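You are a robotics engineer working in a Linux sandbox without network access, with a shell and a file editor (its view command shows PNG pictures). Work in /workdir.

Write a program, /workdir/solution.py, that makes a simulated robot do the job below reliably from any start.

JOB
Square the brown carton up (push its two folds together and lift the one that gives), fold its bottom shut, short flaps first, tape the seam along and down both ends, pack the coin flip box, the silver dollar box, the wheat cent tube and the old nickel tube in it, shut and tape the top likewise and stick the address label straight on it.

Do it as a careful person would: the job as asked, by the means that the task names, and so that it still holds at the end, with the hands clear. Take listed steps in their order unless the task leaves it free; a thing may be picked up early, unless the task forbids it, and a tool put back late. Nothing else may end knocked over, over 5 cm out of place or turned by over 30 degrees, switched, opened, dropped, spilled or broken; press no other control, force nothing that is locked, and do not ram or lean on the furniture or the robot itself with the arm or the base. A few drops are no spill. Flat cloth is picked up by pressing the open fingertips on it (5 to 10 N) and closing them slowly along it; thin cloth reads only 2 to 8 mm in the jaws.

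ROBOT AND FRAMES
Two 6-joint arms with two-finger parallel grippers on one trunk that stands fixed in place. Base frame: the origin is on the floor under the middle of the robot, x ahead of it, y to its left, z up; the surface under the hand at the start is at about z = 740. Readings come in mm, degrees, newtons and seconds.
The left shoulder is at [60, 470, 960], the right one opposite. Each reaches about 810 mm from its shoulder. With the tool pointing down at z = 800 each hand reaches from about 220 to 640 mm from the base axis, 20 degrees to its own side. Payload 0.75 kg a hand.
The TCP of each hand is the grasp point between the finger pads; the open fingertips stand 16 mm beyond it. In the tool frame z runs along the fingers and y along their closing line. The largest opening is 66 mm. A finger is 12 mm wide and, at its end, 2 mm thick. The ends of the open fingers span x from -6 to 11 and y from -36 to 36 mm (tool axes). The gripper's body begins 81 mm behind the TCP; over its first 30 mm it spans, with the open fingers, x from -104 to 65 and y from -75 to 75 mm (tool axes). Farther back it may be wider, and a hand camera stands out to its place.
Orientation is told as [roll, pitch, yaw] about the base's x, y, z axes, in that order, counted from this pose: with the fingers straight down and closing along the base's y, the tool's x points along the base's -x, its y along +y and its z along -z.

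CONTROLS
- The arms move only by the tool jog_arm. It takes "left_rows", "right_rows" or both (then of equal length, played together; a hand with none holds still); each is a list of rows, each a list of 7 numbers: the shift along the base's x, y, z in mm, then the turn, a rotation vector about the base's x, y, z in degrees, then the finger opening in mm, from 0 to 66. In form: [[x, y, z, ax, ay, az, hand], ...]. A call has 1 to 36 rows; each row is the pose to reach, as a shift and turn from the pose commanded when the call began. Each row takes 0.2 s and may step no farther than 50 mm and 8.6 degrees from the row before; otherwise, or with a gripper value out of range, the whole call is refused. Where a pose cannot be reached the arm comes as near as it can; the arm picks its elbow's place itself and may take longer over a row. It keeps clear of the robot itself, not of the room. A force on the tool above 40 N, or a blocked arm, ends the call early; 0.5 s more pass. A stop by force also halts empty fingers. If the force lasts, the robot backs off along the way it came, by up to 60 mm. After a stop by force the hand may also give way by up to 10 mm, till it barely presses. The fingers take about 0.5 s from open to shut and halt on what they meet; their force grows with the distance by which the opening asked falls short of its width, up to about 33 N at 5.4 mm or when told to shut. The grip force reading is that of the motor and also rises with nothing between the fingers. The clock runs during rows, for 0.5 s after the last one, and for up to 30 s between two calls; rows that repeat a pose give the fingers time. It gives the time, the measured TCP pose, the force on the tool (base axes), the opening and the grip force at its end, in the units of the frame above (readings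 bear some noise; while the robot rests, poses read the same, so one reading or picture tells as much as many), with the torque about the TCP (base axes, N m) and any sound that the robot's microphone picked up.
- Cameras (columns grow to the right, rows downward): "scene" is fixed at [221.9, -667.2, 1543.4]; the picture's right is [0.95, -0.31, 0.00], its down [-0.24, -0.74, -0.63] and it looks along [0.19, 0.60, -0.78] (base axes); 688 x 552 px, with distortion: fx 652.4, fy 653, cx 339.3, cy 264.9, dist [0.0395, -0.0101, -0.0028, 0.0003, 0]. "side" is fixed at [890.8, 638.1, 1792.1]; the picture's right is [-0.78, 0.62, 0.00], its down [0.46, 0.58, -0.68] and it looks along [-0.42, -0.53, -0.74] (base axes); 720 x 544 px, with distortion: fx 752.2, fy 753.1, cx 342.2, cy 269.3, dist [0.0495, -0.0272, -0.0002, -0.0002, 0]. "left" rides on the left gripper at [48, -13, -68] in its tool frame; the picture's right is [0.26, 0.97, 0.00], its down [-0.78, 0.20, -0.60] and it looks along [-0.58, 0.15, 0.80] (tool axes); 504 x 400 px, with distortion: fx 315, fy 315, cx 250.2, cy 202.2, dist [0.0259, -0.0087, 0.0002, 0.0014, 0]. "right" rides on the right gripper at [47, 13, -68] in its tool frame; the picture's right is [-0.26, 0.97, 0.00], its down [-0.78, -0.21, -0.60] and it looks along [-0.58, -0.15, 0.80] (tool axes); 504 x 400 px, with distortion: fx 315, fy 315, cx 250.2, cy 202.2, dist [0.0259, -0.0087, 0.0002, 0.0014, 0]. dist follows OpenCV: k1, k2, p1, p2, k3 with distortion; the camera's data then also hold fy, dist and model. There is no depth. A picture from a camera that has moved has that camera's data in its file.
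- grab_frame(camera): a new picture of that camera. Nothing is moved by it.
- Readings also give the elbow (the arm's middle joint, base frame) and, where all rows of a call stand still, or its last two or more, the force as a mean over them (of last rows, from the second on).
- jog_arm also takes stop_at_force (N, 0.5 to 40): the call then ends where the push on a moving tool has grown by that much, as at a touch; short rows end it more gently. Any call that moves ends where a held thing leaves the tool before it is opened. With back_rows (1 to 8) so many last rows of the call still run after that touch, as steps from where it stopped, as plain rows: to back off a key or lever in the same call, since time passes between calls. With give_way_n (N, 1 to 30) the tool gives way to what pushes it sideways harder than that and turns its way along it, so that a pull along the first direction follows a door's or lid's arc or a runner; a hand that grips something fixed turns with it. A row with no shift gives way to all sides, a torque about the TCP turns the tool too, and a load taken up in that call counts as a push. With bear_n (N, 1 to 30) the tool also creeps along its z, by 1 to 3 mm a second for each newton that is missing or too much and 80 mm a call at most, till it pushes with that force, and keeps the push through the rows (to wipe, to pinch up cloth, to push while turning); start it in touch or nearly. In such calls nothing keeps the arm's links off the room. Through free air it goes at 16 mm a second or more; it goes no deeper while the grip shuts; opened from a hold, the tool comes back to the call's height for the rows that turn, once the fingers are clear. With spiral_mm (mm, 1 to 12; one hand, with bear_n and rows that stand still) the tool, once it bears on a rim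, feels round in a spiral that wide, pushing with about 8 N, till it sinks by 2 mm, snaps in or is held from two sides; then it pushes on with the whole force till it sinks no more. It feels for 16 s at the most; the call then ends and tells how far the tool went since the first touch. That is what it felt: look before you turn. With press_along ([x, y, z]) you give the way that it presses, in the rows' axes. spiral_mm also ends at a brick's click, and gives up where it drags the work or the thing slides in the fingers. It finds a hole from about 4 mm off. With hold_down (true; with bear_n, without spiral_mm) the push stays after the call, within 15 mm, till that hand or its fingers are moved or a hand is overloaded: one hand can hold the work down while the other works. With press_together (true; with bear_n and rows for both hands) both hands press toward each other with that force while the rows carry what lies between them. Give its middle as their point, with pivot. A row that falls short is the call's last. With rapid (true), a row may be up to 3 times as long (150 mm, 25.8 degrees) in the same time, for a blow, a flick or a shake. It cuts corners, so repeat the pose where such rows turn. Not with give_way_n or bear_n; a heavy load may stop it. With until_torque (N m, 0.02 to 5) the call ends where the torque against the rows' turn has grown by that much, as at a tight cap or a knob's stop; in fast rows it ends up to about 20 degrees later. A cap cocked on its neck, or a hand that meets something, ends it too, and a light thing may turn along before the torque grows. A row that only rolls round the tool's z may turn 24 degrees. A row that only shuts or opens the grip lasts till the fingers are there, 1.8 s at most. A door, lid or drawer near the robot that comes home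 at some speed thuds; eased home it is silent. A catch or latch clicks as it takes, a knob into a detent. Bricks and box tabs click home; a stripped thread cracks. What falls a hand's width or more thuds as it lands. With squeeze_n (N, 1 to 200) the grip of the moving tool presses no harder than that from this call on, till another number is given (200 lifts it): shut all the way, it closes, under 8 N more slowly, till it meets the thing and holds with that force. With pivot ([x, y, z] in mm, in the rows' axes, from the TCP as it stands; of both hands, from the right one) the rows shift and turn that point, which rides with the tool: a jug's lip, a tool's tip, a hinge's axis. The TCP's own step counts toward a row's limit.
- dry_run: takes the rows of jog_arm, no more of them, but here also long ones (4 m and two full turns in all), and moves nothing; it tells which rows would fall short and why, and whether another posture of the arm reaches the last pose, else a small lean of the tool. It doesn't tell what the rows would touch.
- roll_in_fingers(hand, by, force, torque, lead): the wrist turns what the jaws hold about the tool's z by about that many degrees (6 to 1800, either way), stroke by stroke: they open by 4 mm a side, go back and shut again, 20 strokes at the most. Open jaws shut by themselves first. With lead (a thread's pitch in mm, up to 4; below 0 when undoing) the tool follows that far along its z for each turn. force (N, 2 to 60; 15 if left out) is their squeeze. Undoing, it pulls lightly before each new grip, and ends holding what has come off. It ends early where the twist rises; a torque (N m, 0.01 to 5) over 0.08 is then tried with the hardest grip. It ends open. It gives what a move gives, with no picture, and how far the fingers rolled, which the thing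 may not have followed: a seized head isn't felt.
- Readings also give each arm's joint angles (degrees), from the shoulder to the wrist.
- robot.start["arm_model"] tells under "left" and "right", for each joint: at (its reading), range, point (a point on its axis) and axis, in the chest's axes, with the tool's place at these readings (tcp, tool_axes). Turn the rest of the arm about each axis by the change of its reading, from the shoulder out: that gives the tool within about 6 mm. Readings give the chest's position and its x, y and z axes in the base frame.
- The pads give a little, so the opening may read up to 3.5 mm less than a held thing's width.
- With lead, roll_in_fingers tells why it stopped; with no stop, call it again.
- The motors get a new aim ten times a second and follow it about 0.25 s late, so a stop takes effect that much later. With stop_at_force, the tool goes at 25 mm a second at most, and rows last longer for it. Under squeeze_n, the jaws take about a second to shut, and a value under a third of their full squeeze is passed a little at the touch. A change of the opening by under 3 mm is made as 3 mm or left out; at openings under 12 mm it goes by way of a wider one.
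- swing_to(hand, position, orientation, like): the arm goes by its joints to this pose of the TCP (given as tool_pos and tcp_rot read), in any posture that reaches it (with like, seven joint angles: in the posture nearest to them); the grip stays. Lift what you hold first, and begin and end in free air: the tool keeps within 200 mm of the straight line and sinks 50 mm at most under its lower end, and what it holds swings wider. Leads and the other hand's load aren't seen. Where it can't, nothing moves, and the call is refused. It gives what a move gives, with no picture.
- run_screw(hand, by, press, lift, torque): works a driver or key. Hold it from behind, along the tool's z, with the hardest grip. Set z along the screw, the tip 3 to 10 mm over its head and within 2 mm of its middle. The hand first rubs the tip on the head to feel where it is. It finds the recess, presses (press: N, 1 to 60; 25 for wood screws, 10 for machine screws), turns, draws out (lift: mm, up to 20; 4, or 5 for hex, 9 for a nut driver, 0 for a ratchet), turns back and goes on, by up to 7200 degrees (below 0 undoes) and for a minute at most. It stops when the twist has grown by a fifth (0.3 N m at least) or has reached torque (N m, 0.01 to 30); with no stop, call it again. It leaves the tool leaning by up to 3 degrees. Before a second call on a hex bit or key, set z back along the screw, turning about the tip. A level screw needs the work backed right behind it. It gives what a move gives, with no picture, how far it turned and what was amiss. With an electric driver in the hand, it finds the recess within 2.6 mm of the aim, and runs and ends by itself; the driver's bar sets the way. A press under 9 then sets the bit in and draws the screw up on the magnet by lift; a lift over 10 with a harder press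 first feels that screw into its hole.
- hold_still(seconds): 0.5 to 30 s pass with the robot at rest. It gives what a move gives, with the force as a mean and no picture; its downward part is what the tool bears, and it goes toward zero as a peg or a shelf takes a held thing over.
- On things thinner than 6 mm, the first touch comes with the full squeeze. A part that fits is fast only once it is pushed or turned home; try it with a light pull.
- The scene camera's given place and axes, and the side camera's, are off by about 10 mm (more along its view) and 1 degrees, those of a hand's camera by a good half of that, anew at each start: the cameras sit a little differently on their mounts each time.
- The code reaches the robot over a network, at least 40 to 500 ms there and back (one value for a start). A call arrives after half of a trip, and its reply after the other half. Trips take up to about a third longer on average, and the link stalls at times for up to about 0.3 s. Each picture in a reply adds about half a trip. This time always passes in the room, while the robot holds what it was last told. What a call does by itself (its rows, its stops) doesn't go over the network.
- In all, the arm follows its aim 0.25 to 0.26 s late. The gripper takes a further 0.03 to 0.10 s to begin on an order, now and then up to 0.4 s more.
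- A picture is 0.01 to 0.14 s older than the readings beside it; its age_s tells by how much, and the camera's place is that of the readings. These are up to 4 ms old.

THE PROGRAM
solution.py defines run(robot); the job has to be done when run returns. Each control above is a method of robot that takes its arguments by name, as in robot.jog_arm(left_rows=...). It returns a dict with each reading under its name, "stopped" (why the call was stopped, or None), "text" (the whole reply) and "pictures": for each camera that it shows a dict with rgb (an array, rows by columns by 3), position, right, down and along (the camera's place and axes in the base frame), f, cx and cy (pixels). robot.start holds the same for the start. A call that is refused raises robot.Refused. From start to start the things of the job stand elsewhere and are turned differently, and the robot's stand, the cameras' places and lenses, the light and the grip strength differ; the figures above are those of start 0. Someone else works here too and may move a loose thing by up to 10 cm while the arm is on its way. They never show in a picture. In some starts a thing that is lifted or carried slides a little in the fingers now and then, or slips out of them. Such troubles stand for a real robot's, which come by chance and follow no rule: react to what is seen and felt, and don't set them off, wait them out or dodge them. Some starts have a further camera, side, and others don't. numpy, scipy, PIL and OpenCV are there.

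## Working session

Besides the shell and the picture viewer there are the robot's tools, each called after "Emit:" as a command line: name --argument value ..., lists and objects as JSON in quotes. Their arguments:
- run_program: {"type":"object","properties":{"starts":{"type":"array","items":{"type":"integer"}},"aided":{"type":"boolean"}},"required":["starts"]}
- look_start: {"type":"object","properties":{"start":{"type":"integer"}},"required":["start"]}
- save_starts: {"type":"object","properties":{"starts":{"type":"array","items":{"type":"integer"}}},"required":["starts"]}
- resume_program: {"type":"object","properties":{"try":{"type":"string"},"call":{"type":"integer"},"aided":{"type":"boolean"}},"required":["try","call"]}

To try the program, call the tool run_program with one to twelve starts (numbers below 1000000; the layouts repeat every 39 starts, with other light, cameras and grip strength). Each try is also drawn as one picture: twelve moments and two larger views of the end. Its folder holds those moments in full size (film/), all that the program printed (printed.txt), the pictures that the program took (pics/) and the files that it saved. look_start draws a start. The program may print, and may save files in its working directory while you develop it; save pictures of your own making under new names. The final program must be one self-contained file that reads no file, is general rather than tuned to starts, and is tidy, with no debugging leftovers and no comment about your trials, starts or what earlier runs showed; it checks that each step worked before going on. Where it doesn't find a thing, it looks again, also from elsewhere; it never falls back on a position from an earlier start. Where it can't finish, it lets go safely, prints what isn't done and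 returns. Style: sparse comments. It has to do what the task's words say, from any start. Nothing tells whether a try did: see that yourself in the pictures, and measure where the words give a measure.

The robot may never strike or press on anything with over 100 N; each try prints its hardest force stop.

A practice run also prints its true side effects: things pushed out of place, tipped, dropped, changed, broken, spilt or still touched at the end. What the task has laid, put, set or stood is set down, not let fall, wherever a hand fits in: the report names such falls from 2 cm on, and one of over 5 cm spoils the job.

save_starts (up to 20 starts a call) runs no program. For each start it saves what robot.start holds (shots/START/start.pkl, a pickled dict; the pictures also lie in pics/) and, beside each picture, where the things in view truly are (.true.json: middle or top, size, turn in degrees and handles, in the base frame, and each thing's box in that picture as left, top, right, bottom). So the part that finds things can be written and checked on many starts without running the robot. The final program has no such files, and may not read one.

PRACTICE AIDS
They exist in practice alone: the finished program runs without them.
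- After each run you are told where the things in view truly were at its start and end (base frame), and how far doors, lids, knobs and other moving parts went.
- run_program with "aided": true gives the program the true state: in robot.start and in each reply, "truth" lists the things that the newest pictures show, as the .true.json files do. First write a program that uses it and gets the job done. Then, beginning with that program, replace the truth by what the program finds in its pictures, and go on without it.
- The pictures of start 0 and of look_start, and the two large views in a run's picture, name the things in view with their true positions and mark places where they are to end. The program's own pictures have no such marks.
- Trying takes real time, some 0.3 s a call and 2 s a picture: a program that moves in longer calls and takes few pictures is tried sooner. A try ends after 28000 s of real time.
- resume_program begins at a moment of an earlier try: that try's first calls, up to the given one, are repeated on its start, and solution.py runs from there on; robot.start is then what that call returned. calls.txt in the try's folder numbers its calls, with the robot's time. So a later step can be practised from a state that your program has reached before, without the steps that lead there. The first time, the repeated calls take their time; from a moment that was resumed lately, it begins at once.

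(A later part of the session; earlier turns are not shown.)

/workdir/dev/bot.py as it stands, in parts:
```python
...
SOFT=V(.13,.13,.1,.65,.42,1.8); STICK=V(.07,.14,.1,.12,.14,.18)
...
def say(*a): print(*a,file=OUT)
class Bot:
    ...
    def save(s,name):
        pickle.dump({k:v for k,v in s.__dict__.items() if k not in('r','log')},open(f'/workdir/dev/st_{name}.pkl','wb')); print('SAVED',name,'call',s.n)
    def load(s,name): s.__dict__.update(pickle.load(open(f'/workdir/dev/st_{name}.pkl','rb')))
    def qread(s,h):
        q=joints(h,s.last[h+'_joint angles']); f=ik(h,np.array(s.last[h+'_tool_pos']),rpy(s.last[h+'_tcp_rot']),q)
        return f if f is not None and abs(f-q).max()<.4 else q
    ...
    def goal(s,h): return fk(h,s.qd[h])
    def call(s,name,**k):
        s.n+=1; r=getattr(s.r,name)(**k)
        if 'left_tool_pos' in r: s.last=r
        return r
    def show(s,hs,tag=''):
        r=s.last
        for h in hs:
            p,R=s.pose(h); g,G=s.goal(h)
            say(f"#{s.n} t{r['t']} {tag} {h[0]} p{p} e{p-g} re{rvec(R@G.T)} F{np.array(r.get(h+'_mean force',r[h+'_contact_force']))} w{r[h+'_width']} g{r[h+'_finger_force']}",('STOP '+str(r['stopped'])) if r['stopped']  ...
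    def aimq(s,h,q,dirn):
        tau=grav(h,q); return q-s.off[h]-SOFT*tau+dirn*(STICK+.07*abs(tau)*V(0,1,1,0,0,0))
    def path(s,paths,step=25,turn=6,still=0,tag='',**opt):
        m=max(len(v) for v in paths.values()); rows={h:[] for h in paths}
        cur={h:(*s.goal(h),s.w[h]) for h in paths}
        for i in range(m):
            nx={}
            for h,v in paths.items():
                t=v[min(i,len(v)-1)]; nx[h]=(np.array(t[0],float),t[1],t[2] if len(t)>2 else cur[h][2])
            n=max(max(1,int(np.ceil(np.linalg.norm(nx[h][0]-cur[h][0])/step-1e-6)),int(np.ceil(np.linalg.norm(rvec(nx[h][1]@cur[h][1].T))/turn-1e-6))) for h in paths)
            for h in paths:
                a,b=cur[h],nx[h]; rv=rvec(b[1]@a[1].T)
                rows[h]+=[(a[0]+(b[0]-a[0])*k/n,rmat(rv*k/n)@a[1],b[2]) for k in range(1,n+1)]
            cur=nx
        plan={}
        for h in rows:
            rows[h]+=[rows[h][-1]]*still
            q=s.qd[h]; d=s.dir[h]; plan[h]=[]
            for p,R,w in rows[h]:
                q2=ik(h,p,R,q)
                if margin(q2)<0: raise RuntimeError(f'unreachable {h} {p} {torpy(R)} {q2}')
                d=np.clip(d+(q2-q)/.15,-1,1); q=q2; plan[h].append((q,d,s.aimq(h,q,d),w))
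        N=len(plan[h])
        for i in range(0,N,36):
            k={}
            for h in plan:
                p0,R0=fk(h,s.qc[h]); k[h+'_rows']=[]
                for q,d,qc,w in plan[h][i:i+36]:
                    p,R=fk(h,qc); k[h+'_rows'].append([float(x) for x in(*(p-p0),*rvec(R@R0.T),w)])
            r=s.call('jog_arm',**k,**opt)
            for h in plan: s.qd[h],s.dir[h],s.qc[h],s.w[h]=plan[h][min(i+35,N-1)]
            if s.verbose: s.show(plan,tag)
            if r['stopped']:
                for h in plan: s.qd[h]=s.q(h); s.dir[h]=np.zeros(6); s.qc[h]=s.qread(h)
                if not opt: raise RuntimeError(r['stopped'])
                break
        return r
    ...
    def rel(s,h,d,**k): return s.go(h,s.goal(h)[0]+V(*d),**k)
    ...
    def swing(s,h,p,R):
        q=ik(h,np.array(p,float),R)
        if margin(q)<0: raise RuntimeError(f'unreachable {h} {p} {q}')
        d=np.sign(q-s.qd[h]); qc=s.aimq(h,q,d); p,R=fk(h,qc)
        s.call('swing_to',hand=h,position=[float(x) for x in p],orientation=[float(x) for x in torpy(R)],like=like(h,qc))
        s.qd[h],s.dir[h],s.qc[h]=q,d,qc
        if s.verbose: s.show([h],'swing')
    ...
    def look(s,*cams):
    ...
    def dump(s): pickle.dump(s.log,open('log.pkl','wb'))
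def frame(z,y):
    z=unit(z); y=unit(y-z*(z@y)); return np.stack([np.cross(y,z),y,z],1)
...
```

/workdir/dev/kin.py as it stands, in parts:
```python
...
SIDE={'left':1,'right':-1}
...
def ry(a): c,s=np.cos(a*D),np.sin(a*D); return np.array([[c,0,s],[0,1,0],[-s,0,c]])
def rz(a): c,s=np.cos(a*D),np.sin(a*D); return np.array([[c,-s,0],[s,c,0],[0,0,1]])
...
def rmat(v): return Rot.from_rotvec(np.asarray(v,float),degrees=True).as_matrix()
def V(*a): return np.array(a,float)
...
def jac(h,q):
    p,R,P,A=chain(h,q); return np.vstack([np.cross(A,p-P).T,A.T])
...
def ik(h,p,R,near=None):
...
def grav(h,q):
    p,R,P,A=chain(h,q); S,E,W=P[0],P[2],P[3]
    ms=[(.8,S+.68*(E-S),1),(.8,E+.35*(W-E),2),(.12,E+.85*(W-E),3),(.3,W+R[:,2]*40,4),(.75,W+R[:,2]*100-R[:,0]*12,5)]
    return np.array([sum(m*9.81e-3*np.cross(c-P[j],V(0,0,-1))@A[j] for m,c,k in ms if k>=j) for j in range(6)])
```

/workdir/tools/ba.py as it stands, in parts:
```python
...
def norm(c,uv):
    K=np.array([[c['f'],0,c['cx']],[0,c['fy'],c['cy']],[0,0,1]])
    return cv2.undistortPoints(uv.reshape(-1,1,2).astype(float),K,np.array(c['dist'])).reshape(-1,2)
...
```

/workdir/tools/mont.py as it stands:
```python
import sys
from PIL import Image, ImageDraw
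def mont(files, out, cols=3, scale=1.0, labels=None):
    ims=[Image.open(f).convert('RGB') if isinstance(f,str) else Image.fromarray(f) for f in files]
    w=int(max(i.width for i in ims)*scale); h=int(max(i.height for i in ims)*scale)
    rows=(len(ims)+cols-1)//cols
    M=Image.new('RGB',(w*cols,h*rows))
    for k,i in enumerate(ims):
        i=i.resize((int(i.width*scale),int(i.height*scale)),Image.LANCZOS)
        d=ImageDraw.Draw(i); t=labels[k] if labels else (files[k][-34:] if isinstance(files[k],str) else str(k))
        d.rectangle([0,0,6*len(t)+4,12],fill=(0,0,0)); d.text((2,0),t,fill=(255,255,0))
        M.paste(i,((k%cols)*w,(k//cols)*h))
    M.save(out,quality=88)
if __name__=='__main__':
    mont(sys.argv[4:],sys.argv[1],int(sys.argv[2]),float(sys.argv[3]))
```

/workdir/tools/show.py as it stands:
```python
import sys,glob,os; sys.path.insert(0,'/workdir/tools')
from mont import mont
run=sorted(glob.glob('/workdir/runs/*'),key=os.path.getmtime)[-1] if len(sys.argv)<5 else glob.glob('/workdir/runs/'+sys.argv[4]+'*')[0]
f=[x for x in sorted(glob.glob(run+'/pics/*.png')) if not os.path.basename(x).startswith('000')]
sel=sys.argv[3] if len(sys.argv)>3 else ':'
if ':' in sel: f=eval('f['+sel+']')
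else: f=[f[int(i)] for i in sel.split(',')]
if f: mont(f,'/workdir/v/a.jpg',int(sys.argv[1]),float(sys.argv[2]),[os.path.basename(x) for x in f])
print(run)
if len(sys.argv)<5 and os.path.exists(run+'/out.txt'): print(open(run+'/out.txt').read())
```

View /workdir/v/a.jpg

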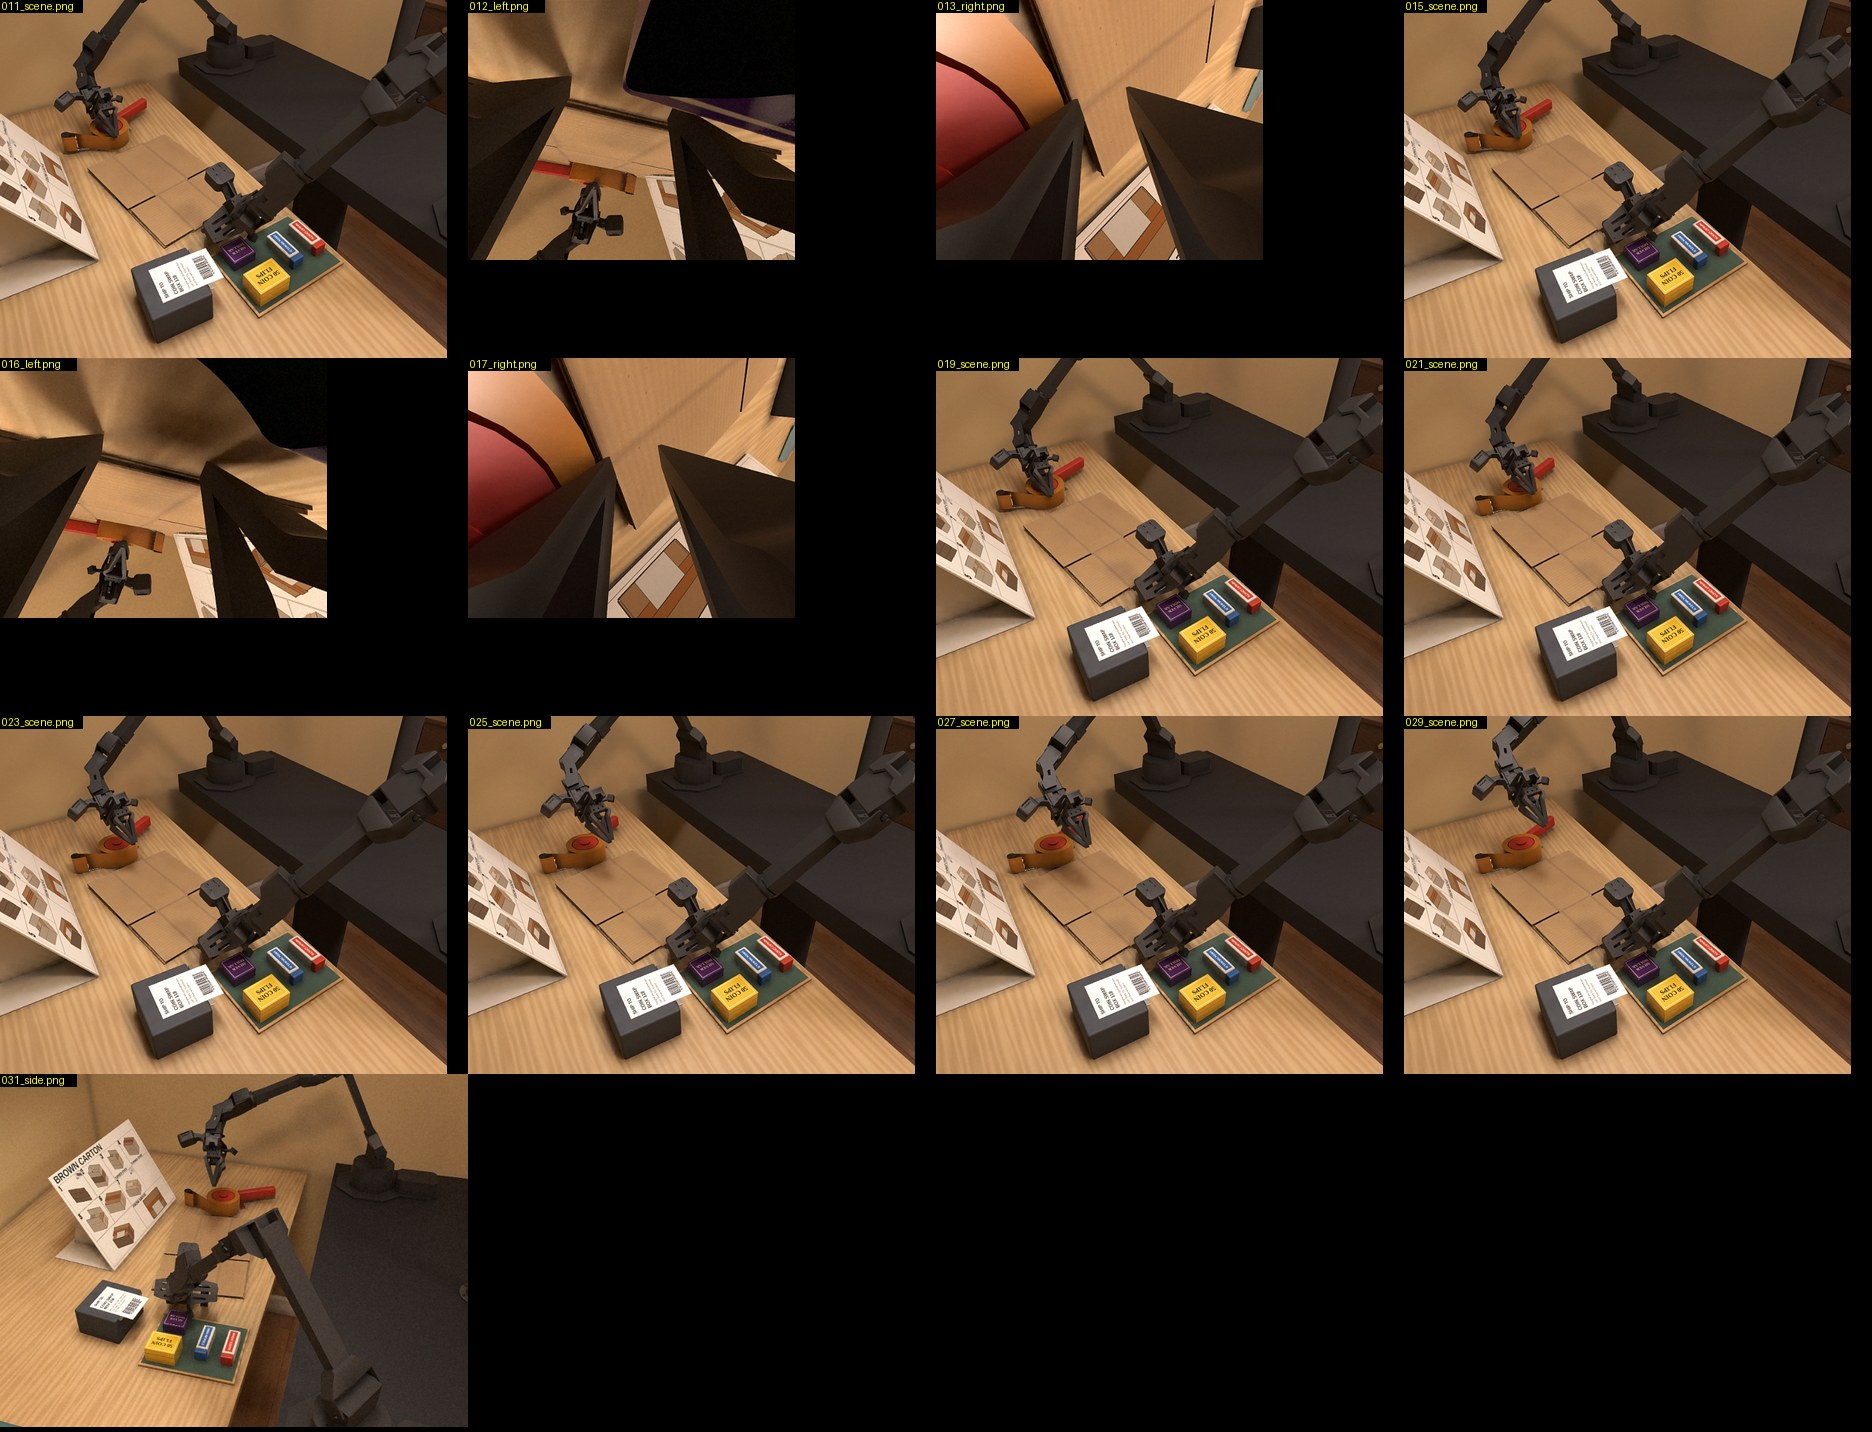

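```bash
cd /workdir; sed -i "s|^if f: mont|os.path.exists('/workdir/v/a.jpg') and os.remove('/workdir/v/a.jpg')\nif f: mont|" tools/show.py
cat >> dev/bot.py <<'EOF'
def low(R,w): return -min((R@V(x,y*(w/2+2),16))[2] for x in(-5,7) for y in(-1,1))
def hd(a): return V(np.cos(a*D),np.sin(a*D),0)
def lean(az,tilt,spin=0): return rz(az)@ry(180-tilt)@rz(spin)
EOF
cat > solution.py <<'EOF'
import sys; sys.path.insert(0,'/workdir/dev')
from bot import *
def run(robot):
    b=Bot(robot,0)
    c=V(442,-169,740); a=hd(-93.6); t=np.cross(Z,a)
    L=c-110*a; H=c+110*a
    RL=lean(-93.6,35)
    say(ik('left',L+15*Z,RL))
    def RR(tl): return frame(-a*np.sin(tl*D)-Z*np.cos(tl*D),Z)
    w=40
    def rt(tip,tl=25): R=RR(tl); return (tip+R[:,1]*(w/2)-R[:,2]*16,R,w)
    def lt(tip): p=tip-RL[:,2]*16; p[2]=tip[2]+low(RL,40); return (p,RL,40)
    b.swing('left',*lt(L-20*a+90*Z)[:2]); b.swing('right',*rt(H+162*a+90*Z)[:2])
    b.path({'left':[lt(L-20*a+20*Z)],'right':[rt(H+162*a+20*Z)]})
    b.path({'left':[lt(L-20*a+2*Z)],'right':[rt(H+162*a+1*Z)]},still=2)
    b.path({'left':[lt(L-5*a+1*Z)],'right':[rt(H+146*a+1*Z)]},step=6,still=2)
    b.look('side','left','right'); b.save('a')
    th0=0
    for th in(10,25,45,70,90):
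        P=[rt(H+(144-th_/90*6)*(a*np.cos(th_*D)+Z*np.sin(th_*D))+(0*a-6*Z)*th_/90,25+20*th_/90) for th_ in np.linspace(th0,th,6)[1:]]
        b.path({'right':P},still=2,tag=f'th{th}'); th0=th; b.look('side')
    b.save('b')
    b.rel('right',40*(a+Z)); b.look('side'); b.call('hold_still',seconds=3); b.look('side')
    b.dump()
EOF
```

```text
(no output)
```

Emit:
run_program --starts '[0]' --aided true

```text
start 0: the program ran to its end; ended at 25 s after 22 calls; force stops 0; side effects: swap carton right is still touched; swap carton left is still touched; picture: runs/008_start0/film.png
truly, at the start (base frame, mm): brown carton middle [442.0, -169.0, 742.0], turned -94.0 degrees; coin flip box middle [390.0, 138.0, 768.0], turned -101.0 degrees; brown carton inside top [400.0, -166.0, 818.0], turned -94.0 degrees; silver dollar box middle [300.0, 156.0, 761.0], turned -101.0 degrees; wheat cent tube middle [376.0, 288.0, 762.0], turned -101.0 degrees; old nickel tube middle [364.0, 229.0, 762.0], turned -101.0 degrees; address label middle [564.0, 96.0, 815.0], turned -111.0 degrees; goods board middle [360.0, 207.0, 744.0], turned -101.0 degrees; brown carton left bottom flap middle [362.0, -129.0, 748.0], turned to 0.0 degrees (shut 90.0, open 0.0); brown carton front bottom flap middle [356.0, -164.0, 742.0], turned to 0.0 degrees (shut 90.0, open 0.0); brown carton left wall middle [444.0, -134.0, 748.0], turned to 2.0 degrees (shut 90.0, open 0.0); brown carton back bottom flap middle [347.0, -313.0, 751.0], turned to 0.0 degrees (shut 90.0, open 0.0); brown carton back wall middle [433.0, -319.0, 751.0], turned to 178.0 degrees (shut 90.0, open 0.0); label feeder middle [588.0, 87.0, 777.0], turned -111.0 degrees; brown carton left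 top flap middle [526.0, -139.0, 748.0], turned to 0.0 degrees (shut 90.0, open 0.0); brown carton right bottom flap middle [348.0, -349.0, 744.0], turned to -0.0 degrees (shut 90.0, open 0.0)
truly, at the end (base frame, mm): brown carton middle [448.0, -146.0, 802.0], turned -93.0 degrees; coin flip box middle [390.0, 138.0, 768.0], turned -101.0 degrees; brown carton inside top [408.0, -102.0, 866.0], turned -93.0 degrees; silver dollar box middle [300.0, 156.0, 761.0], turned -101.0 degrees; wheat cent tube middle [376.0, 288.0, 762.0], turned -101.0 degrees; old nickel tube middle [364.0, 229.0, 762.0], turned -101.0 degrees; address label middle [564.0, 96.0, 815.0], turned -111.0 degrees; brown carton right wall middle [441.0, -299.0, 906.0], turned to 2.0 degrees (shut 90.0, open 0.0); brown carton back wall middle [442.0, -266.0, 892.0], turned to 178.0 degrees (shut 90.0, open 0.0); brown carton left wall middle [450.0, -113.0, 788.0], turned to 2.0 degrees (shut 90.0, open 0.0); brown carton back bottom flap middle [356.0, -262.0, 892.0], turned to 0.0 degrees (shut 90.0, open 0.0); brown carton left bottom flap middle [368.0, -109.0, 788.0], turned to 0.0 degrees (shut 90.0, open 0.0); brown carton back top flap middle [529.0, -270.0, 892.0], turned to 0.0 degrees (shut 90.0, open 0.0); brown carton left top flap middle [532.0, -118.0, 788.0], turned to 0.0 degrees (shut 90.0, open 0.0); brown carton front bottom flap middle [362.0, -142.0, 802.0], turned to -0.0 degrees (shut 90.0, open 0.0); brown carton front top flap middle [535.0, -151.0, 802.0], turned to -0.0 degrees (shut 90.0, open 0.0)
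truly, parts that move: brown carton left bottom flap turns from 90 (shut) to 0 (open) degrees: 0 at the start, 0 to 0 on the way, 0 at the end; brown carton front bottom flap turns from 90 (shut) to 0 (open) degrees: 0 at the start, 0 to 0 on the way, -0 at the end; brown carton left wall turns from 90 (shut) to 0 (open) degrees: 2 at the start, 2 to 2 on the way, 2 at the end; brown carton back bottom flap turns from 90 (shut) to 0 (open) degrees: 0 at the start, 0 to 0 on the way, 0 at the end; brown carton back wall turns from 90 (shut) to 0 (open) degrees: 178 at the start, 178 to 178 on the way, 178 at the end; brown carton left top flap turns from 90 (shut) to 0 (open) degrees: 0 at the start, 0 to 0 on the way, 0 at the end; brown carton right bottom flap turns from 90 (shut) to 0 (open) degrees: -0 at the start, -0 to -0 on the way, -0 at the end; brown carton front top flap turns from 90 (shut) to 0 (open) degrees: 0 at the start, 0 to 0 on the way, -0 at the end
SAVED a call 8
SAVED b call 18
```

```bash
cd /workdir; python3 tools/show.py 4 0.6 0:8
```

```text
/workdir/runs/008_start0
[-46.3  64.6  48.1 -34.8  47.5  66.7]
#1 t2.3 swing l p[450.4 -30.4 848.1] e[-0.3 -0.3  1. ] re[-0.1  0.1 -0.2] F[-6.1  5.4  1.5] w66.0 g0.1 
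#2 t4.2 swing r p[ 426.  -429.1  853.1] e[0.4 0.  0.2] re[-0.1 -0.   0.3] F[ 1.1 -0.2  2.3] w66.0 g0.1 
#3 t5.5  l p[450.5 -30.2 778.4] e[-0.3 -0.1  1.3] re[ 0.   0.1 -0.1] F[-1.6  1.6  2.5] w40.1 g0.0 
#3 t5.5  r p[ 425.8 -429.9  783.3] e[ 0.1 -0.8  0.3] re[-0.2  0.1  0.1] F[ 1.1 -1.   1.4] w40.1 g0.1 
#4 t6.7  l p[450.4 -30.  760.3] e[-0.4  0.1  1.2] re[ 0.1  0.3 -0.1] F[-5.1  4.7  2.1] w40.1 g0.0 
#4 t6.7  r p[ 426.4 -429.5  764.3] e[ 0.8 -0.3  0.3] re[ 0.  -0.4 -0. ] F[ 0.7 -0.   1.4] w40.1 g0.1 
#5 t8.3  l p[450.5 -45.4 759.6] e[ 0.7 -0.3  1.5] re[-0.3  0.1  0.4] F[-5.4  6.   2.1] w40.1 g0.2 
#5 t8.3  r p[ 426.3 -414.3  763.6] e[-0.3 -1.2 -0.4] re[0.  0.1 0. ] F[ 1.5 -0.3  0.6] w40.1 g0.1 
#8 LOOK brown carton[442, -166, 742] y-94 t0, bb=0, bt=0, bw=178, lb=0, lt=0, lw=2, rb=-0, rt=-0, rw=2
#9 t10.8 th10 r p[ 427.2 -412.   786.9] e[ 0.3 -2.8 -0.7] re[-0.1 -0.  -0.2] F[ 4.3 -1.9 -4.1] w40.1 g0.6 
#10 LOOK brown carton[443, -163, 748] y-93 t3, bb=0, bt=0, bw=178, lb=0, lt=0, lw=2, rb=-0, rt=-0, rw=2
#11 t12.9 th25 r p[ 428.4 -407.3  821.9] e[ 0.9 -8.9 -0.5] re[-0.5  0.1 -0.8] F[-0.2 -4.9 -3. ] w40.5 g1.6 
#12 LOOK brown carton[444, -161, 758] y-94 t9, bb=0, bt=0, bw=178, lb=0, lt=0, lw=2, rb=-0, rt=-0, rw=2
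#13 t15.1 th45 r p[ 429.5 -374.7  861.2] e[ 0.2 -3.6 -0.1] re[-0.2 -0.2 -0.5] F[-0.2 -2.2 -3. ] w40.1 g0.6 
#14 LOOK brown carton[447, -156, 776] y-94 t18, bb=0, bt=0, bw=178, lb=0, lt=0, lw=2, rb=-0, rt=-0, rw=2
#15 t17.3 th70 r p[ 431.3 -323.   890.1] e[-1.1 -1.5 -1.3] re[-0.2  0.4 -0.2] F[ 0.3 -0.5 -3.1] w40.1 g0.2 
#16 LOOK brown carton[448, -150, 792] y-93 t27, bb=0, bt=0, bw=178, lb=0, lt=0, lw=2, rb=-0, rt=-0, rw=2
#17 t19.5 th90 r p[ 445.8 -295.6  899.7] e[ 10.5 -19.6   2.2] re[-0.4 -1.  -2.2] F[ -4.2 -10.7   6.4] w40.5 g1.6 
#18 LOOK brown carton[453, -143, 797] y-92 t31, bb=0, bt=0, bw=178, lb=0, lt=0, lw=2, rb=-0, rt=-0, rw=2
#19 t21.0  r p[ 432.5 -315.6  935.8] e[-0.2  0.3 -1.7] re[ 0.2  0.3 -0.1] F[ 0.8 -0.2 -3.4] w40.1 g0.2 
#20 LOOK brown carton[448, -146, 802] y-93 t33, bb=0, bt=0, bw=178, lb=0, lt=0, lw=2, rb=-0, rt=-0, rw=2
#22 LOOK brown carton[448, -146, 802] y-93 t33, bb=0, bt=0, bw=178, lb=0, lt=0, lw=2, rb=-0, rt=-0, rw=2
```

View /workdir/v/a.jpg

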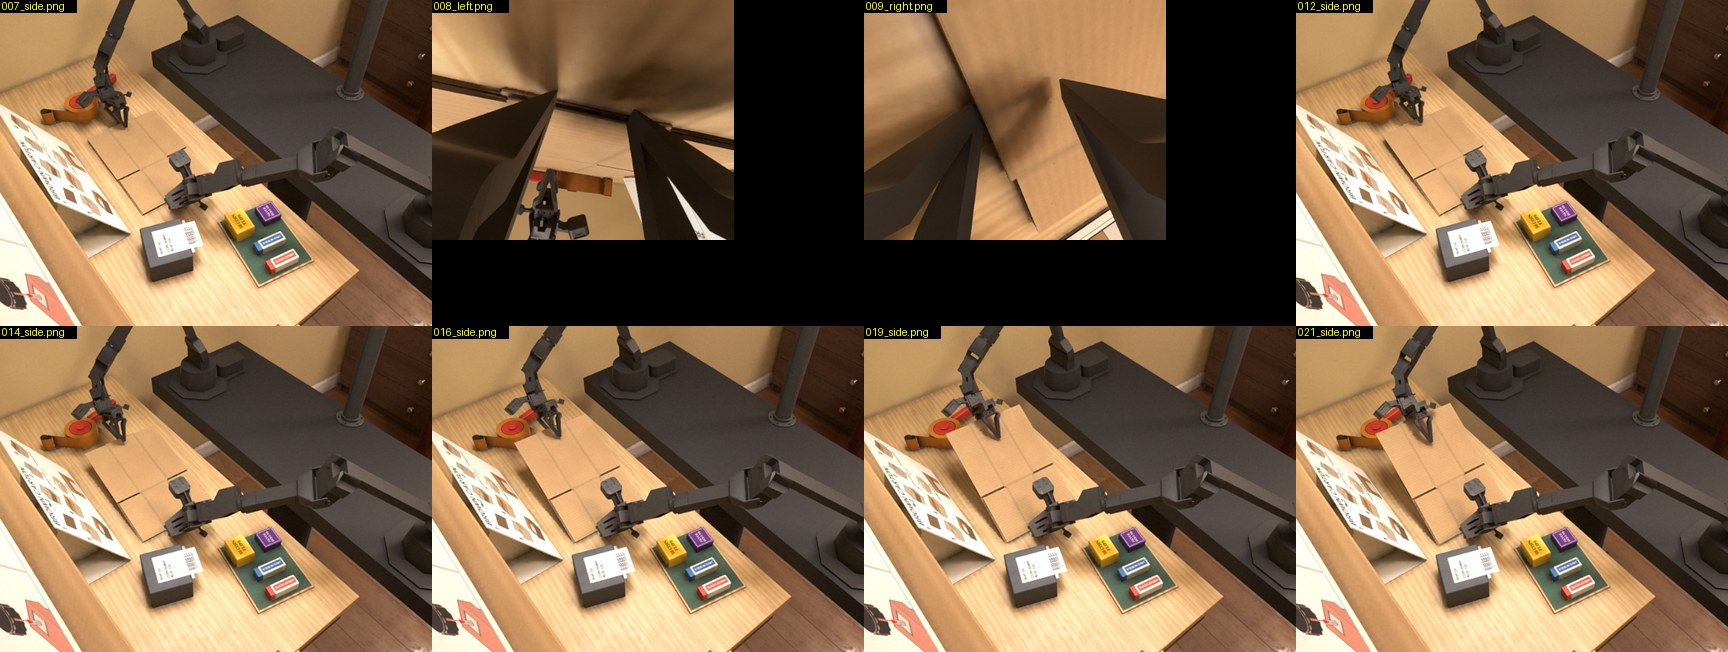

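```bash
cd /workdir; cat > solution.py <<'EOF'
import sys; sys.path.insert(0,'/workdir/dev')
from bot import *
def run(robot):
    b=Bot(robot,0); b.load('a')
    c=V(442,-166,740); a=hd(-93.6); t=np.cross(Z,a)
    L=c-110*a; H=c+110*a
    def RR(tl): return frame(-a*np.sin(tl*D)-Z*np.cos(tl*D),Z)
    w=40
    def rt(tip,tl=25): R=RR(tl); return (tip+R[:,1]*(w/2)-R[:,2]*16,R,w)
    for d,z in((141,2),(135,3),(129,4),(123,5),(117,6),(111,8),(105,10)):
        b.path({'right':[rt(H+d*a+z*Z)],'left':[b.goal('left')]},still=2,step=3,tag=f'd{d}'); b.look('side')
    b.look('left','right')
EOF
```

```text
(no output)
```

Emit:
resume_program --try "008_start0" --call 8 --aided true

```text
start 0: the program ran to its end; ended at 22 s after 16 calls; force stops 0; side effects: swap carton right is still touched; swap carton left is still touched; picture: runs/009_start0/film.png
truly, at the start (base frame, mm): brown carton middle [442.0, -169.0, 742.0], turned -94.0 degrees; coin flip box middle [390.0, 138.0, 768.0], turned -101.0 degrees; brown carton inside top [400.0, -166.0, 818.0], turned -94.0 degrees; silver dollar box middle [300.0, 156.0, 761.0], turned -101.0 degrees; wheat cent tube middle [376.0, 288.0, 762.0], turned -101.0 degrees; old nickel tube middle [364.0, 229.0, 762.0], turned -101.0 degrees; address label middle [564.0, 96.0, 815.0], turned -111.0 degrees; goods board middle [360.0, 207.0, 744.0], turned -101.0 degrees; brown carton left bottom flap middle [362.0, -129.0, 748.0], turned to 0.0 degrees (shut 90.0, open 0.0); brown carton front bottom flap middle [356.0, -164.0, 742.0], turned to 0.0 degrees (shut 90.0, open 0.0); brown carton left wall middle [444.0, -134.0, 748.0], turned to 2.0 degrees (shut 90.0, open 0.0); brown carton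 back bottom flap middle [347.0, -313.0, 751.0], turned to 0.0 degrees (shut 90.0, open 0.0); brown carton back wall middle [433.0, -319.0, 751.0], turned to 178.0 degrees (shut 90.0, open 0.0); label feeder middle [588.0, 87.0, 777.0], turned -111.0 degrees; brown carton left top flap middle [526.0, -139.0, 748.0], turned to 0.0 degrees (shut 90.0, open 0.0); brown carton right bottom flap middle [348.0, -349.0, 744.0], turned to -0.0 degrees (shut 90.0, open 0.0)
truly, at the end (base frame, mm): brown carton middle [455.0, -151.0, 744.0], turned -95.0 degrees; coin flip box middle [390.0, 138.0, 768.0], turned -101.0 degrees; brown carton inside top [413.0, -145.0, 821.0], turned -95.0 degrees; silver dollar box middle [300.0, 156.0, 761.0], turned -101.0 degrees; wheat cent tube middle [376.0, 288.0, 762.0], turned -101.0 degrees; old nickel tube middle [364.0, 229.0, 762.0], turned -101.0 degrees; address label middle [564.0, 96.0, 815.0], turned -111.0 degrees; brown carton right wall middle [440.0, -335.0, 751.0], turned to 2.0 degrees (shut 90.0, open 0.0); brown carton left wall middle [458.0, -115.0, 750.0], turned to 2.0 degrees (shut 90.0, open 0.0); brown carton back wall middle [443.0, -300.0, 757.0], turned to 178.0 degrees (shut 90.0, open 0.0); brown carton right top flap middle [522.0, -342.0, 751.0], turned to -0.0 degrees (shut 90.0, open 0.0); brown carton right bottom flap middle [357.0, -328.0, 751.0], turned to -0.0 degrees (shut 90.0, open 0.0); brown carton left bottom flap middle [376.0, -109.0, 750.0], turned to 0.0 degrees (shut 90.0, open 0.0); brown carton left top flap middle [540.0, -122.0, 750.0], turned to 0.0 degrees (shut 90.0, open 0.0); brown carton back top flap middle [529.0, -307.0, 757.0], turned to 0.0 degrees (shut 90.0, open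 0.0); brown carton back bottom flap middle [356.0, -292.0, 757.0], turned to 0.0 degrees (shut 90.0, open 0.0)
truly, parts that move: brown carton left bottom flap turns from 90 (shut) to 0 (open) degrees: 0 at the start, 0 to 0 on the way, 0 at the end; brown carton front bottom flap turns from 90 (shut) to 0 (open) degrees: 0 at the start, 0 to 0 on the way, 0 at the end; brown carton left wall turns from 90 (shut) to 0 (open) degrees: 2 at the start, 2 to 2 on the way, 2 at the end; brown carton back bottom flap turns from 90 (shut) to 0 (open) degrees: 0 at the start, 0 to 0 on the way, 0 at the end; brown carton back wall turns from 90 (shut) to 0 (open) degrees: 178 at the start, 178 to 178 on the way, 178 at the end; brown carton left top flap turns from 90 (shut) to 0 (open) degrees: 0 at the start, 0 to 0 on the way, 0 at the end; brown carton right bottom flap turns from 90 (shut) to 0 (open) degrees: -0 at the start, -0 to -0 on the way, -0 at the end; brown carton front top flap turns from 90 (shut) to 0 (open) degrees: 0 at the start, 0 to 0 on the way, 0 at the end
```

```bash
cd /workdir; python3 tools/show.py 3 0.7 -3:
```

```text
/workdir/runs/009_start0
#9 t10.4 d141 r p[ 427.1 -411.1  763.4] e[ 0.2 -5.9 -1.5] re[-0.1  0.2 -0.8] F[ 2.9 -3.  -2.7] w40.5 g1.4 
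#9 t10.4 d141 l p[450.5 -45.  759.7] e[0.7 0.1 1.6] re[-0.3  0.1  0.4] F[-5.7  6.5  3. ] w40.1 g0.0 
#10 LOOK brown carton[443, -163, 742] y-94 t0, bb=0, bt=0, bw=178, lb=0, lt=0, lw=2, rb=-0, rt=-0, rw=2
#11 t12.2 d135 r p[ 428.4 -408.9  764.8] e[ 1.1 -9.7 -1.2] re[-0.2 -0.  -1. ] F[ 3.5 -4.5 -3.8] w40.5 g2.0 
#11 t12.2 d135 l p[452.5 -43.6 759.6] e[2.7 1.5 1.5] re[-0.2  0.1  0.5] F[-5.4  6.8  3.9] w40.1 g0.8 
#12 LOOK brown carton[444, -161, 742] y-94 t0, bb=0, bt=0, bw=178, lb=0, lt=0, lw=2, rb=-0, rt=-0, rw=2
#13 t14.0 d129 r p[ 429.4 -406.   765.2] e[  1.7 -12.9  -1.8] re[-0.3 -0.1 -1.3] F[ 2.8 -6.  -3.4] w40.8 g2.7 
#13 t14.0 d129 l p[455.  -41.3 759.6] e[5.2 3.8 1.5] re[-0.1  0.   0.5] F[-5.8  8.2  5.3] w40.1 g0.1 
#14 LOOK brown carton[446, -159, 742] y-94 t0, bb=0, bt=0, bw=178, lb=0, lt=0, lw=2, rb=-0, rt=-0, rw=2
#15 t15.8 d123 r p[ 429.4 -403.7  766.3] e[  1.3 -16.5  -1.7] re[-0.3  0.1 -1.9] F[ 0.8 -7.5 -3.3] w41.1 g3.5 
#15 t15.8 d123 l p[457.3 -39.4 759.8] e[7.5 5.7 1.7] re[0.  0.  0.6] F[-5.5  9.6  5.5] w40.5 g0.4 
#16 LOOK brown carton[448, -157, 743] y-94 t0, bb=0, bt=0, bw=178, lb=0, lt=0, lw=2, rb=-0, rt=-0, rw=2
#17 t17.5 d117 r p[ 431.7 -401.2  766.9] e[  3.2 -20.   -2. ] re[-0.6 -0.  -2.2] F[ 0.5 -9.1 -3.8] w41.1 g4.2 
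#17 t17.5 d117 l p[460.3 -36.9 759.8] e[10.5  8.2  1.7] re[ 0.1 -0.   0.9] F[-5.4 10.   5.6] w40.5 g0.4 
#18 LOOK brown carton[451, -154, 743] y-94 t1, bb=0, bt=0, bw=178, lb=0, lt=0, lw=2, rb=-0, rt=-0, rw=2
#19 t19.3 d111 r p[ 433.  -399.4  769.1] e[  4.2 -24.2  -1.9] re[-0.7 -0.1 -2.5] F[ -0.3 -10.7  -3.9] w41.5 g4.8 
#19 t19.3 d111 l p[462.4 -35.5 759.9] e[12.6  9.5  1.8] re[ 0.1 -0.1  1. ] F[-4.7 10.8  6.1] w40.5 g0.9 
#20 LOOK brown carton[452, -153, 743] y-95 t1, bb=0, bt=0, bw=178, lb=0, lt=0, lw=2, rb=-0, rt=-0, rw=2
#21 t21.1 d105 r p[ 434.4 -396.6  771.6] e[  5.2 -27.3  -1.4] re[-0.6 -0.2 -3. ] F[  0.1 -12.2  -3.4] w41.5 g5.8 
#21 t21.1 d105 l p[465.6 -32.9 759.5] e[15.8 12.1  1.4] re[ 0.1 -0.2  1.2] F[-4.4 11.3  7.2] w40.5 g0.9 
#22 LOOK brown carton[455, -151, 744] y-95 t1, bb=0, bt=0, bw=178, lb=0, lt=0, lw=2, rb=-0, rt=-0, rw=2
#24 LOOK brown carton[455, -151, 744] y-95 t1, bb=0, bt=0, bw=178, lb=0, lt=0, lw=2, rb=-0, rt=-0, rw=2
```

```bash
cd /workdir; python3 - <<'EOF'
s=open('dev/bot.py').read()
s=s.replace("        s.n+=1; r=getattr(s.r,name)(**k)\n","        s.n+=1; r=getattr(s.r,name)(**k)\n")
s=s.replace("            if s.verbose: s.show(plan,tag)\n","            if s.verbose: s.show(plan,tag)\n            for h in plan: s.log.append(dict(kind='move',h=h,qc=s.qc[h],q=s.qread(h),F=r.get(h+'_mean force',r[h+'_contact_force']),T=r[h+'_torque'],stop=r['stopped']))\n")
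s=s.replace("tau=grav(h,q); return q-s.off[h]-SOFT*tau","tau=grav(h,q)-jac(h,q)[:3].T@f/1000; return q-s.off[h]-SOFT*tau").replace("def aimq(s,h,q,dirn):","def aimq(s,h,q,dirn,f=np.zeros(3)):")
s=s.replace("cur={h:(*s.goal(h),s.w[h]) for h in paths}","s.f=getattr(s,'f',{h:np.zeros(3) for h in SIDE}); cur={h:(*s.goal(h),s.w[h],s.f[h]) for h in paths}")
s=s.replace("t[2] if len(t)>2 else cur[h][2])","t[2] if len(t)>2 else cur[h][2],np.array(t[3],float) if len(t)>3 else np.zeros(3))")
s=s.replace("/turn-1e-6))) for h in paths)","/turn-1e-6)),int(np.ceil(np.linalg.norm(nx[h][3]-cur[h][3])/3))) for h in paths)")
s=s.replace("rmat(rv*k/n)@a[1],b[2]) for","rmat(rv*k/n)@a[1],b[2],a[3]+(b[3]-a[3])*k/n) for")
s=s.replace("for p,R,w in rows[h]:","for p,R,w,f in rows[h]:").replace("(q,d,s.aimq(h,q,d),w))","(q,d,s.aimq(h,q,d,f),w,f))").replace("for q,d,qc,w in plan","for q,d,qc,w,f in plan").replace("s.qc[h],s.w[h]=plan[h]","s.qc[h],s.w[h],s.f[h]=plan[h]")
s=s.replace("s.qc[h]=s.qread(h)\n","s.qc[h]=s.qread(h); s.f[h]=np.zeros(3)\n")
open('dev/bot.py','w').write(s)
EOF
cat > solution.py <<'EOF'
import sys; sys.path.insert(0,'/workdir/dev')
from bot import *
def run(robot):
    b=Bot(robot,0); b.load('a')
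    c=V(442,-166,740); a=hd(-93.6); t=np.cross(Z,a)
    L=c-110*a; H=c+110*a
    def RR(tl): return frame(-a*np.sin(tl*D)-Z*np.cos(tl*D),Z)
    w=40
    def rt(tip,tl=25): R=RR(tl); return (tip+R[:,1]*(w/2)-R[:,2]*16,R,w)
    gl=b.goal('left')
    try:
      for F,z in((6,2),(12,2),(16,2),(20,2),(24,2),(28,3),(32,4),(32,12)):
        b.path({'right':[(*rt(H+147*a+z*Z),-F*a)],'left':[(*gl,40,F*a)]},still=2,step=3,tag=f'F{F}'); b.look('side')
    finally: b.look('side','left','right'); b.dump()
EOF
cat > tools/kp.py <<'EOF'
import sys,pickle,glob; sys.path[:0]=['/workdir/dev']
from kin import *
np.set_printoptions(precision=3,suppress=True,linewidth=170)
E=[e for f in glob.glob('/workdir/runs/*/log.pkl') for e in pickle.load(open(f,'rb')) if e['kind']=='move' and 'qc' in e and not e['stop']]
for h in SIDE:
    X=np.array([jac(h,e['q']).T@np.r_[np.array(e['F'])/1000,e['T']] for e in E if e['h']==h]); Y=np.array([e['q']-e['qc'] for e in E if e['h']==h]); G=np.array([grav(h,e['q']) for e in E if e['h']==h])
    for j in range(6):
        A=np.c_[X[:,j],G[:,j]]; x=np.linalg.lstsq(A,Y[:,j],rcond=None)[0]; print(h,j,x,np.std(Y[:,j]-A@x).round(3),np.std(Y[:,j]).round(2),len(Y))
EOF
```

```text
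(no output)
```

Emit:
resume_program --try "008_start0" --call 8 --aided true

```text
start 0: the program ran to its end; ended at 22 s after 19 calls; force stops 0; side effects: swap carton right is still touched; swap carton left is still touched; picture: runs/010_start0/film.png
truly, at the start (base frame, mm): brown carton middle [442.0, -169.0, 742.0], turned -94.0 degrees; coin flip box middle [390.0, 138.0, 768.0], turned -101.0 degrees; brown carton inside top [400.0, -166.0, 818.0], turned -94.0 degrees; silver dollar box middle [300.0, 156.0, 761.0], turned -101.0 degrees; wheat cent tube middle [376.0, 288.0, 762.0], turned -101.0 degrees; old nickel tube middle [364.0, 229.0, 762.0], turned -101.0 degrees; address label middle [564.0, 96.0, 815.0], turned -111.0 degrees; goods board middle [360.0, 207.0, 744.0], turned -101.0 degrees; brown carton left bottom flap middle [362.0, -129.0, 748.0], turned to 0.0 degrees (shut 90.0, open 0.0); brown carton front bottom flap middle [356.0, -164.0, 742.0], turned to 0.0 degrees (shut 90.0, open 0.0); brown carton left wall middle [444.0, -134.0, 748.0], turned to 2.0 degrees (shut 90.0, open 0.0); brown carton back bottom flap middle [347.0, -313.0, 751.0], turned to 0.0 degrees (shut 90.0, open 0.0); brown carton back wall middle [433.0, -319.0, 751.0], turned to 178.0 degrees (shut 90.0, open 0.0); label feeder middle [588.0, 87.0, 777.0], turned -111.0 degrees; brown carton left top flap middle [526.0, -139.0, 748.0], turned to 0.0 degrees (shut 90.0, open 0.0); brown carton right bottom flap middle [348.0, -349.0, 744.0], turned to -0.0 degrees (shut 90.0, open 0.0)
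truly, at the end (base frame, mm): brown carton middle [440.0, -150.0, 745.0], turned -94.0 degrees; coin flip box middle [390.0, 138.0, 768.0], turned -101.0 degrees; brown carton inside top [399.0, -144.0, 822.0], turned -94.0 degrees; silver dollar box middle [300.0, 156.0, 761.0], turned -101.0 degrees; wheat cent tube middle [376.0, 288.0, 762.0], turned -101.0 degrees; old nickel tube middle [364.0, 229.0, 762.0], turned -101.0 degrees; address label middle [564.0, 96.0, 815.0], turned -111.0 degrees; brown carton left wall middle [443.0, -114.0, 751.0], turned to 2.0 degrees (shut 90.0, open 0.0); brown carton right wall middle [428.0, -334.0, 754.0], turned to 2.0 degrees (shut 90.0, open 0.0); brown carton left bottom flap middle [360.0, -109.0, 751.0], turned to 0.0 degrees (shut 90.0, open 0.0); brown carton back wall middle [431.0, -299.0, 760.0], turned to 178.0 degrees (shut 90.0, open 0.0); brown carton right top flap middle [511.0, -339.0, 754.0], turned to -0.0 degrees (shut 90.0, open 0.0); brown carton left top flap middle [525.0, -120.0, 751.0], turned to 0.0 degrees (shut 90.0, open 0.0); brown carton right bottom flap middle [346.0, -329.0, 754.0], turned to -0.0 degrees (shut 90.0, open 0.0); brown carton front bottom flap middle [354.0, -144.0, 746.0], turned to 0.0 degrees (shut 90.0, open 0.0); brown carton front top flap middle [527.0, -155.0, 746.0], turned to 0.1 degrees (shut 90.0, open 0.0)
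truly, parts that move: brown carton left bottom flap turns from 90 (shut) to 0 (open) degrees: 0 at the start, 0 to 0 on the way, 0 at the end; brown carton front bottom flap turns from 90 (shut) to 0 (open) degrees: 0 at the start, 0 to 0 on the way, 0 at the end; brown carton left wall turns from 90 (shut) to 0 (open) degrees: 2 at the start, 2 to 2 on the way, 2 at the end; brown carton back bottom flap turns from 90 (shut) to 0 (open) degrees: 0 at the start, 0 to 0 on the way, 0 at the end; brown carton back wall turns from 90 (shut) to 0 (open) degrees: 178 at the start, 178 to 178 on the way, 178 at the end; brown carton left top flap turns from 90 (shut) to 0 (open) degrees: 0 at the start, 0 to 0 on the way, 0 at the end; brown carton right bottom flap turns from 90 (shut) to 0 (open) degrees: -0 at the start, -0 to -0 on the way, -0 at the end; brown carton right wall turns from 90 (shut) to 0 (open) degrees: 2 at the start, 2 to 2 on the way, 2 at the end
```

```bash
cd /workdir; python3 tools/show.py 3 0.7 -3: | cut -c1-150; python3 tools/kp.py
```

```text
/workdir/runs/010_start0
#9 t10.2 F6 r p[ 426.  -412.   763.9] e[-0.6 -0.8 -1.1] re[ 0.1  0.5 -0.5] F[ 1.8 -1.5 -3.2] w40.1 g1.3 
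#9 t10.2 F6 l p[450.3 -47.3 760.8] e[ 0.5 -2.2  2.7] re[-0.4  0.1  0.2] F[-5.8  6.7  2.4] w40.1 g0.0 
#10 LOOK brown carton[442, -164, 742] y-94 t0, bb=0, bt=0, bw=178, lb=0, lt=0, lw=2, rb=-0, rt=-0, rw=2
#11 t11.8 F12 r p[ 426.6 -412.   764.4] e[ 0.  -0.9 -0.6] re[ 0.3  0.3 -0.6] F[ 4.  -3.7 -4.3] w40.5 g2.2 
#11 t11.8 F12 l p[452.  -47.9 761.1] e[ 2.3 -2.9  3. ] re[-0.9 -0.3  0.2] F[1.3 2.1 1.7] w40.1 g0.4 
#12 LOOK brown carton[443, -164, 742] y-94 t0, bb=0, bt=0, bw=178, lb=0, lt=0, lw=2, rb=-0, rt=-0, rw=2
#13 t13.3 F16 r p[ 426.5 -412.   764.6] e[-0.1 -0.9 -0.4] re[ 0.4  0.3 -0.8] F[ 4.1 -4.  -3.8] w40.5 g2.4 
#13 t13.3 F16 l p[452.2 -47.9 761. ] e[ 2.4 -2.9  2.9] re[-0.9 -0.1  0.5] F[-0.4  4.5  2.8] w40.1 g0.2 
#14 LOOK brown carton[443, -164, 742] y-94 t0, bb=0, bt=0, bw=178, lb=0, lt=0, lw=2, rb=-0, rt=-0, rw=2
#15 t14.9 F20 r p[ 426.7 -410.8  764.7] e[ 0.2  0.3 -0.2] re[ 0.6  0.3 -0.9] F[ 3.3 -4.6 -3.8] w40.8 g2.7 
#15 t14.9 F20 l p[452.8 -48.8 762.7] e[ 3.  -3.8  4.6] re[-1.1 -0.1  0.6] F[-2.7  7.   2.7] w40.1 g0.6 
#16 LOOK brown carton[444, -163, 742] y-94 t0, bb=0, bt=0, bw=178, lb=0, lt=0, lw=2, rb=-0, rt=-0, rw=2
#17 t16.5 F24 r p[ 425.6 -409.9  765.5] e[-1.   1.2  0.5] re[ 1.   0.5 -1. ] F[ 2.1 -5.4 -3.3] w40.8 g2.6 
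#17 t16.5 F24 l p[452.4 -49.9 764.4] e[ 2.6 -4.9  6.3] re[-1.2 -0.   0.5] F[-4.7  9.   2.5] w40.1 g0.2 
#18 LOOK brown carton[443, -162, 742] y-94 t0, bb=0, bt=0, bw=178, lb=0, lt=0, lw=2, rb=-0, rt=-0, rw=2
#19 t18.1 F28 r p[ 426.1 -408.9  767.1] e[-0.4  2.2  1.1] re[ 1.1  0.5 -1.1] F[ 3.1 -6.  -4.3] w40.8 g3.2 
#19 t18.1 F28 l p[453.2 -52.5 766.2] e[ 3.4 -7.4  8. ] re[-1.9  0.2  1.2] F[-0.4  6.1  5.6] w40.1 g1.1 
#20 LOOK brown carton[444, -161, 743] y-94 t1, bb=0, bt=0, bw=178, lb=0, lt=0, lw=2, rb=-0, rt=-0, rw=2
#21 t19.8 F32 r p[ 423.  -398.5  769. ] e[-3.6 12.6  2. ] re[ 1.8  1.2 -0.2] F[ 2.4 -2.2 -3.4] w40.1 g0.8 
#21 t19.8 F32 l p[441.7 -62.5 768. ] e[ -8.1 -17.5   9.9] re[-2.3  0.2 -0. ] F[-2.9  4.9  2. ] w40.1 g0.0 
#22 LOOK brown carton[440, -150, 743] y-94 t1, bt=0, bw=178, fb=0, lb=0, lt=0, lw=2, rb=-0, rt=-0, rw=2
#23 t21.6 F32 r p[ 423.9 -398.   776.1] e[-2.7 13.2  1.1] re[ 1.8  0.9 -0.2] F[ 3.6 -1.2 -4.6] w40.1 g0.9 
#23 t21.6 F32 l p[441.2 -63.  768.4] e[ -8.6 -18.   10.3] re[-2.4  0.3 -0.1] F[-1.9  3.7  2.8] w40.1 g0.1 
#24 LOOK brown carton[440, -150, 745] y-94 t2, bw=178, fb=0, ft=0, lb=0, lt=0, lw=2, rb=-0, rt=-0, rw=2
#27 LOOK brown carton[440, -150, 745] y-94 t2, bw=178, fb=0, ft=0, lb=0, lt=0, lw=2, rb=-0, rt=-0, rw=2

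left 0 [0.792 0.   ] 0.305 0.43 8
left 1 [-0.048  0.069] 0.084 0.1 8
left 2 [-0.025  0.153] 0.12 0.12 8
left 3 [1.179 0.577] 0.153 0.23 8
left 4 [ 0.257 -0.072] 0.137 0.18 8
left 5 [  5.251 137.94 ] 0.152 0.25 8
right 0 [0.66 0.  ] 0.086 0.44 8
right 1 [0.644 0.155] 0.041 0.09 8
right 2 [0.012 0.01 ] 0.086 0.09 8
right 3 [0.861 1.27 ] 0.21 0.26 8
right 4 [ 0.481 -1.892] 0.14 0.21 8
right 5 [1.786 0.95 ] 0.189 0.21 8
```

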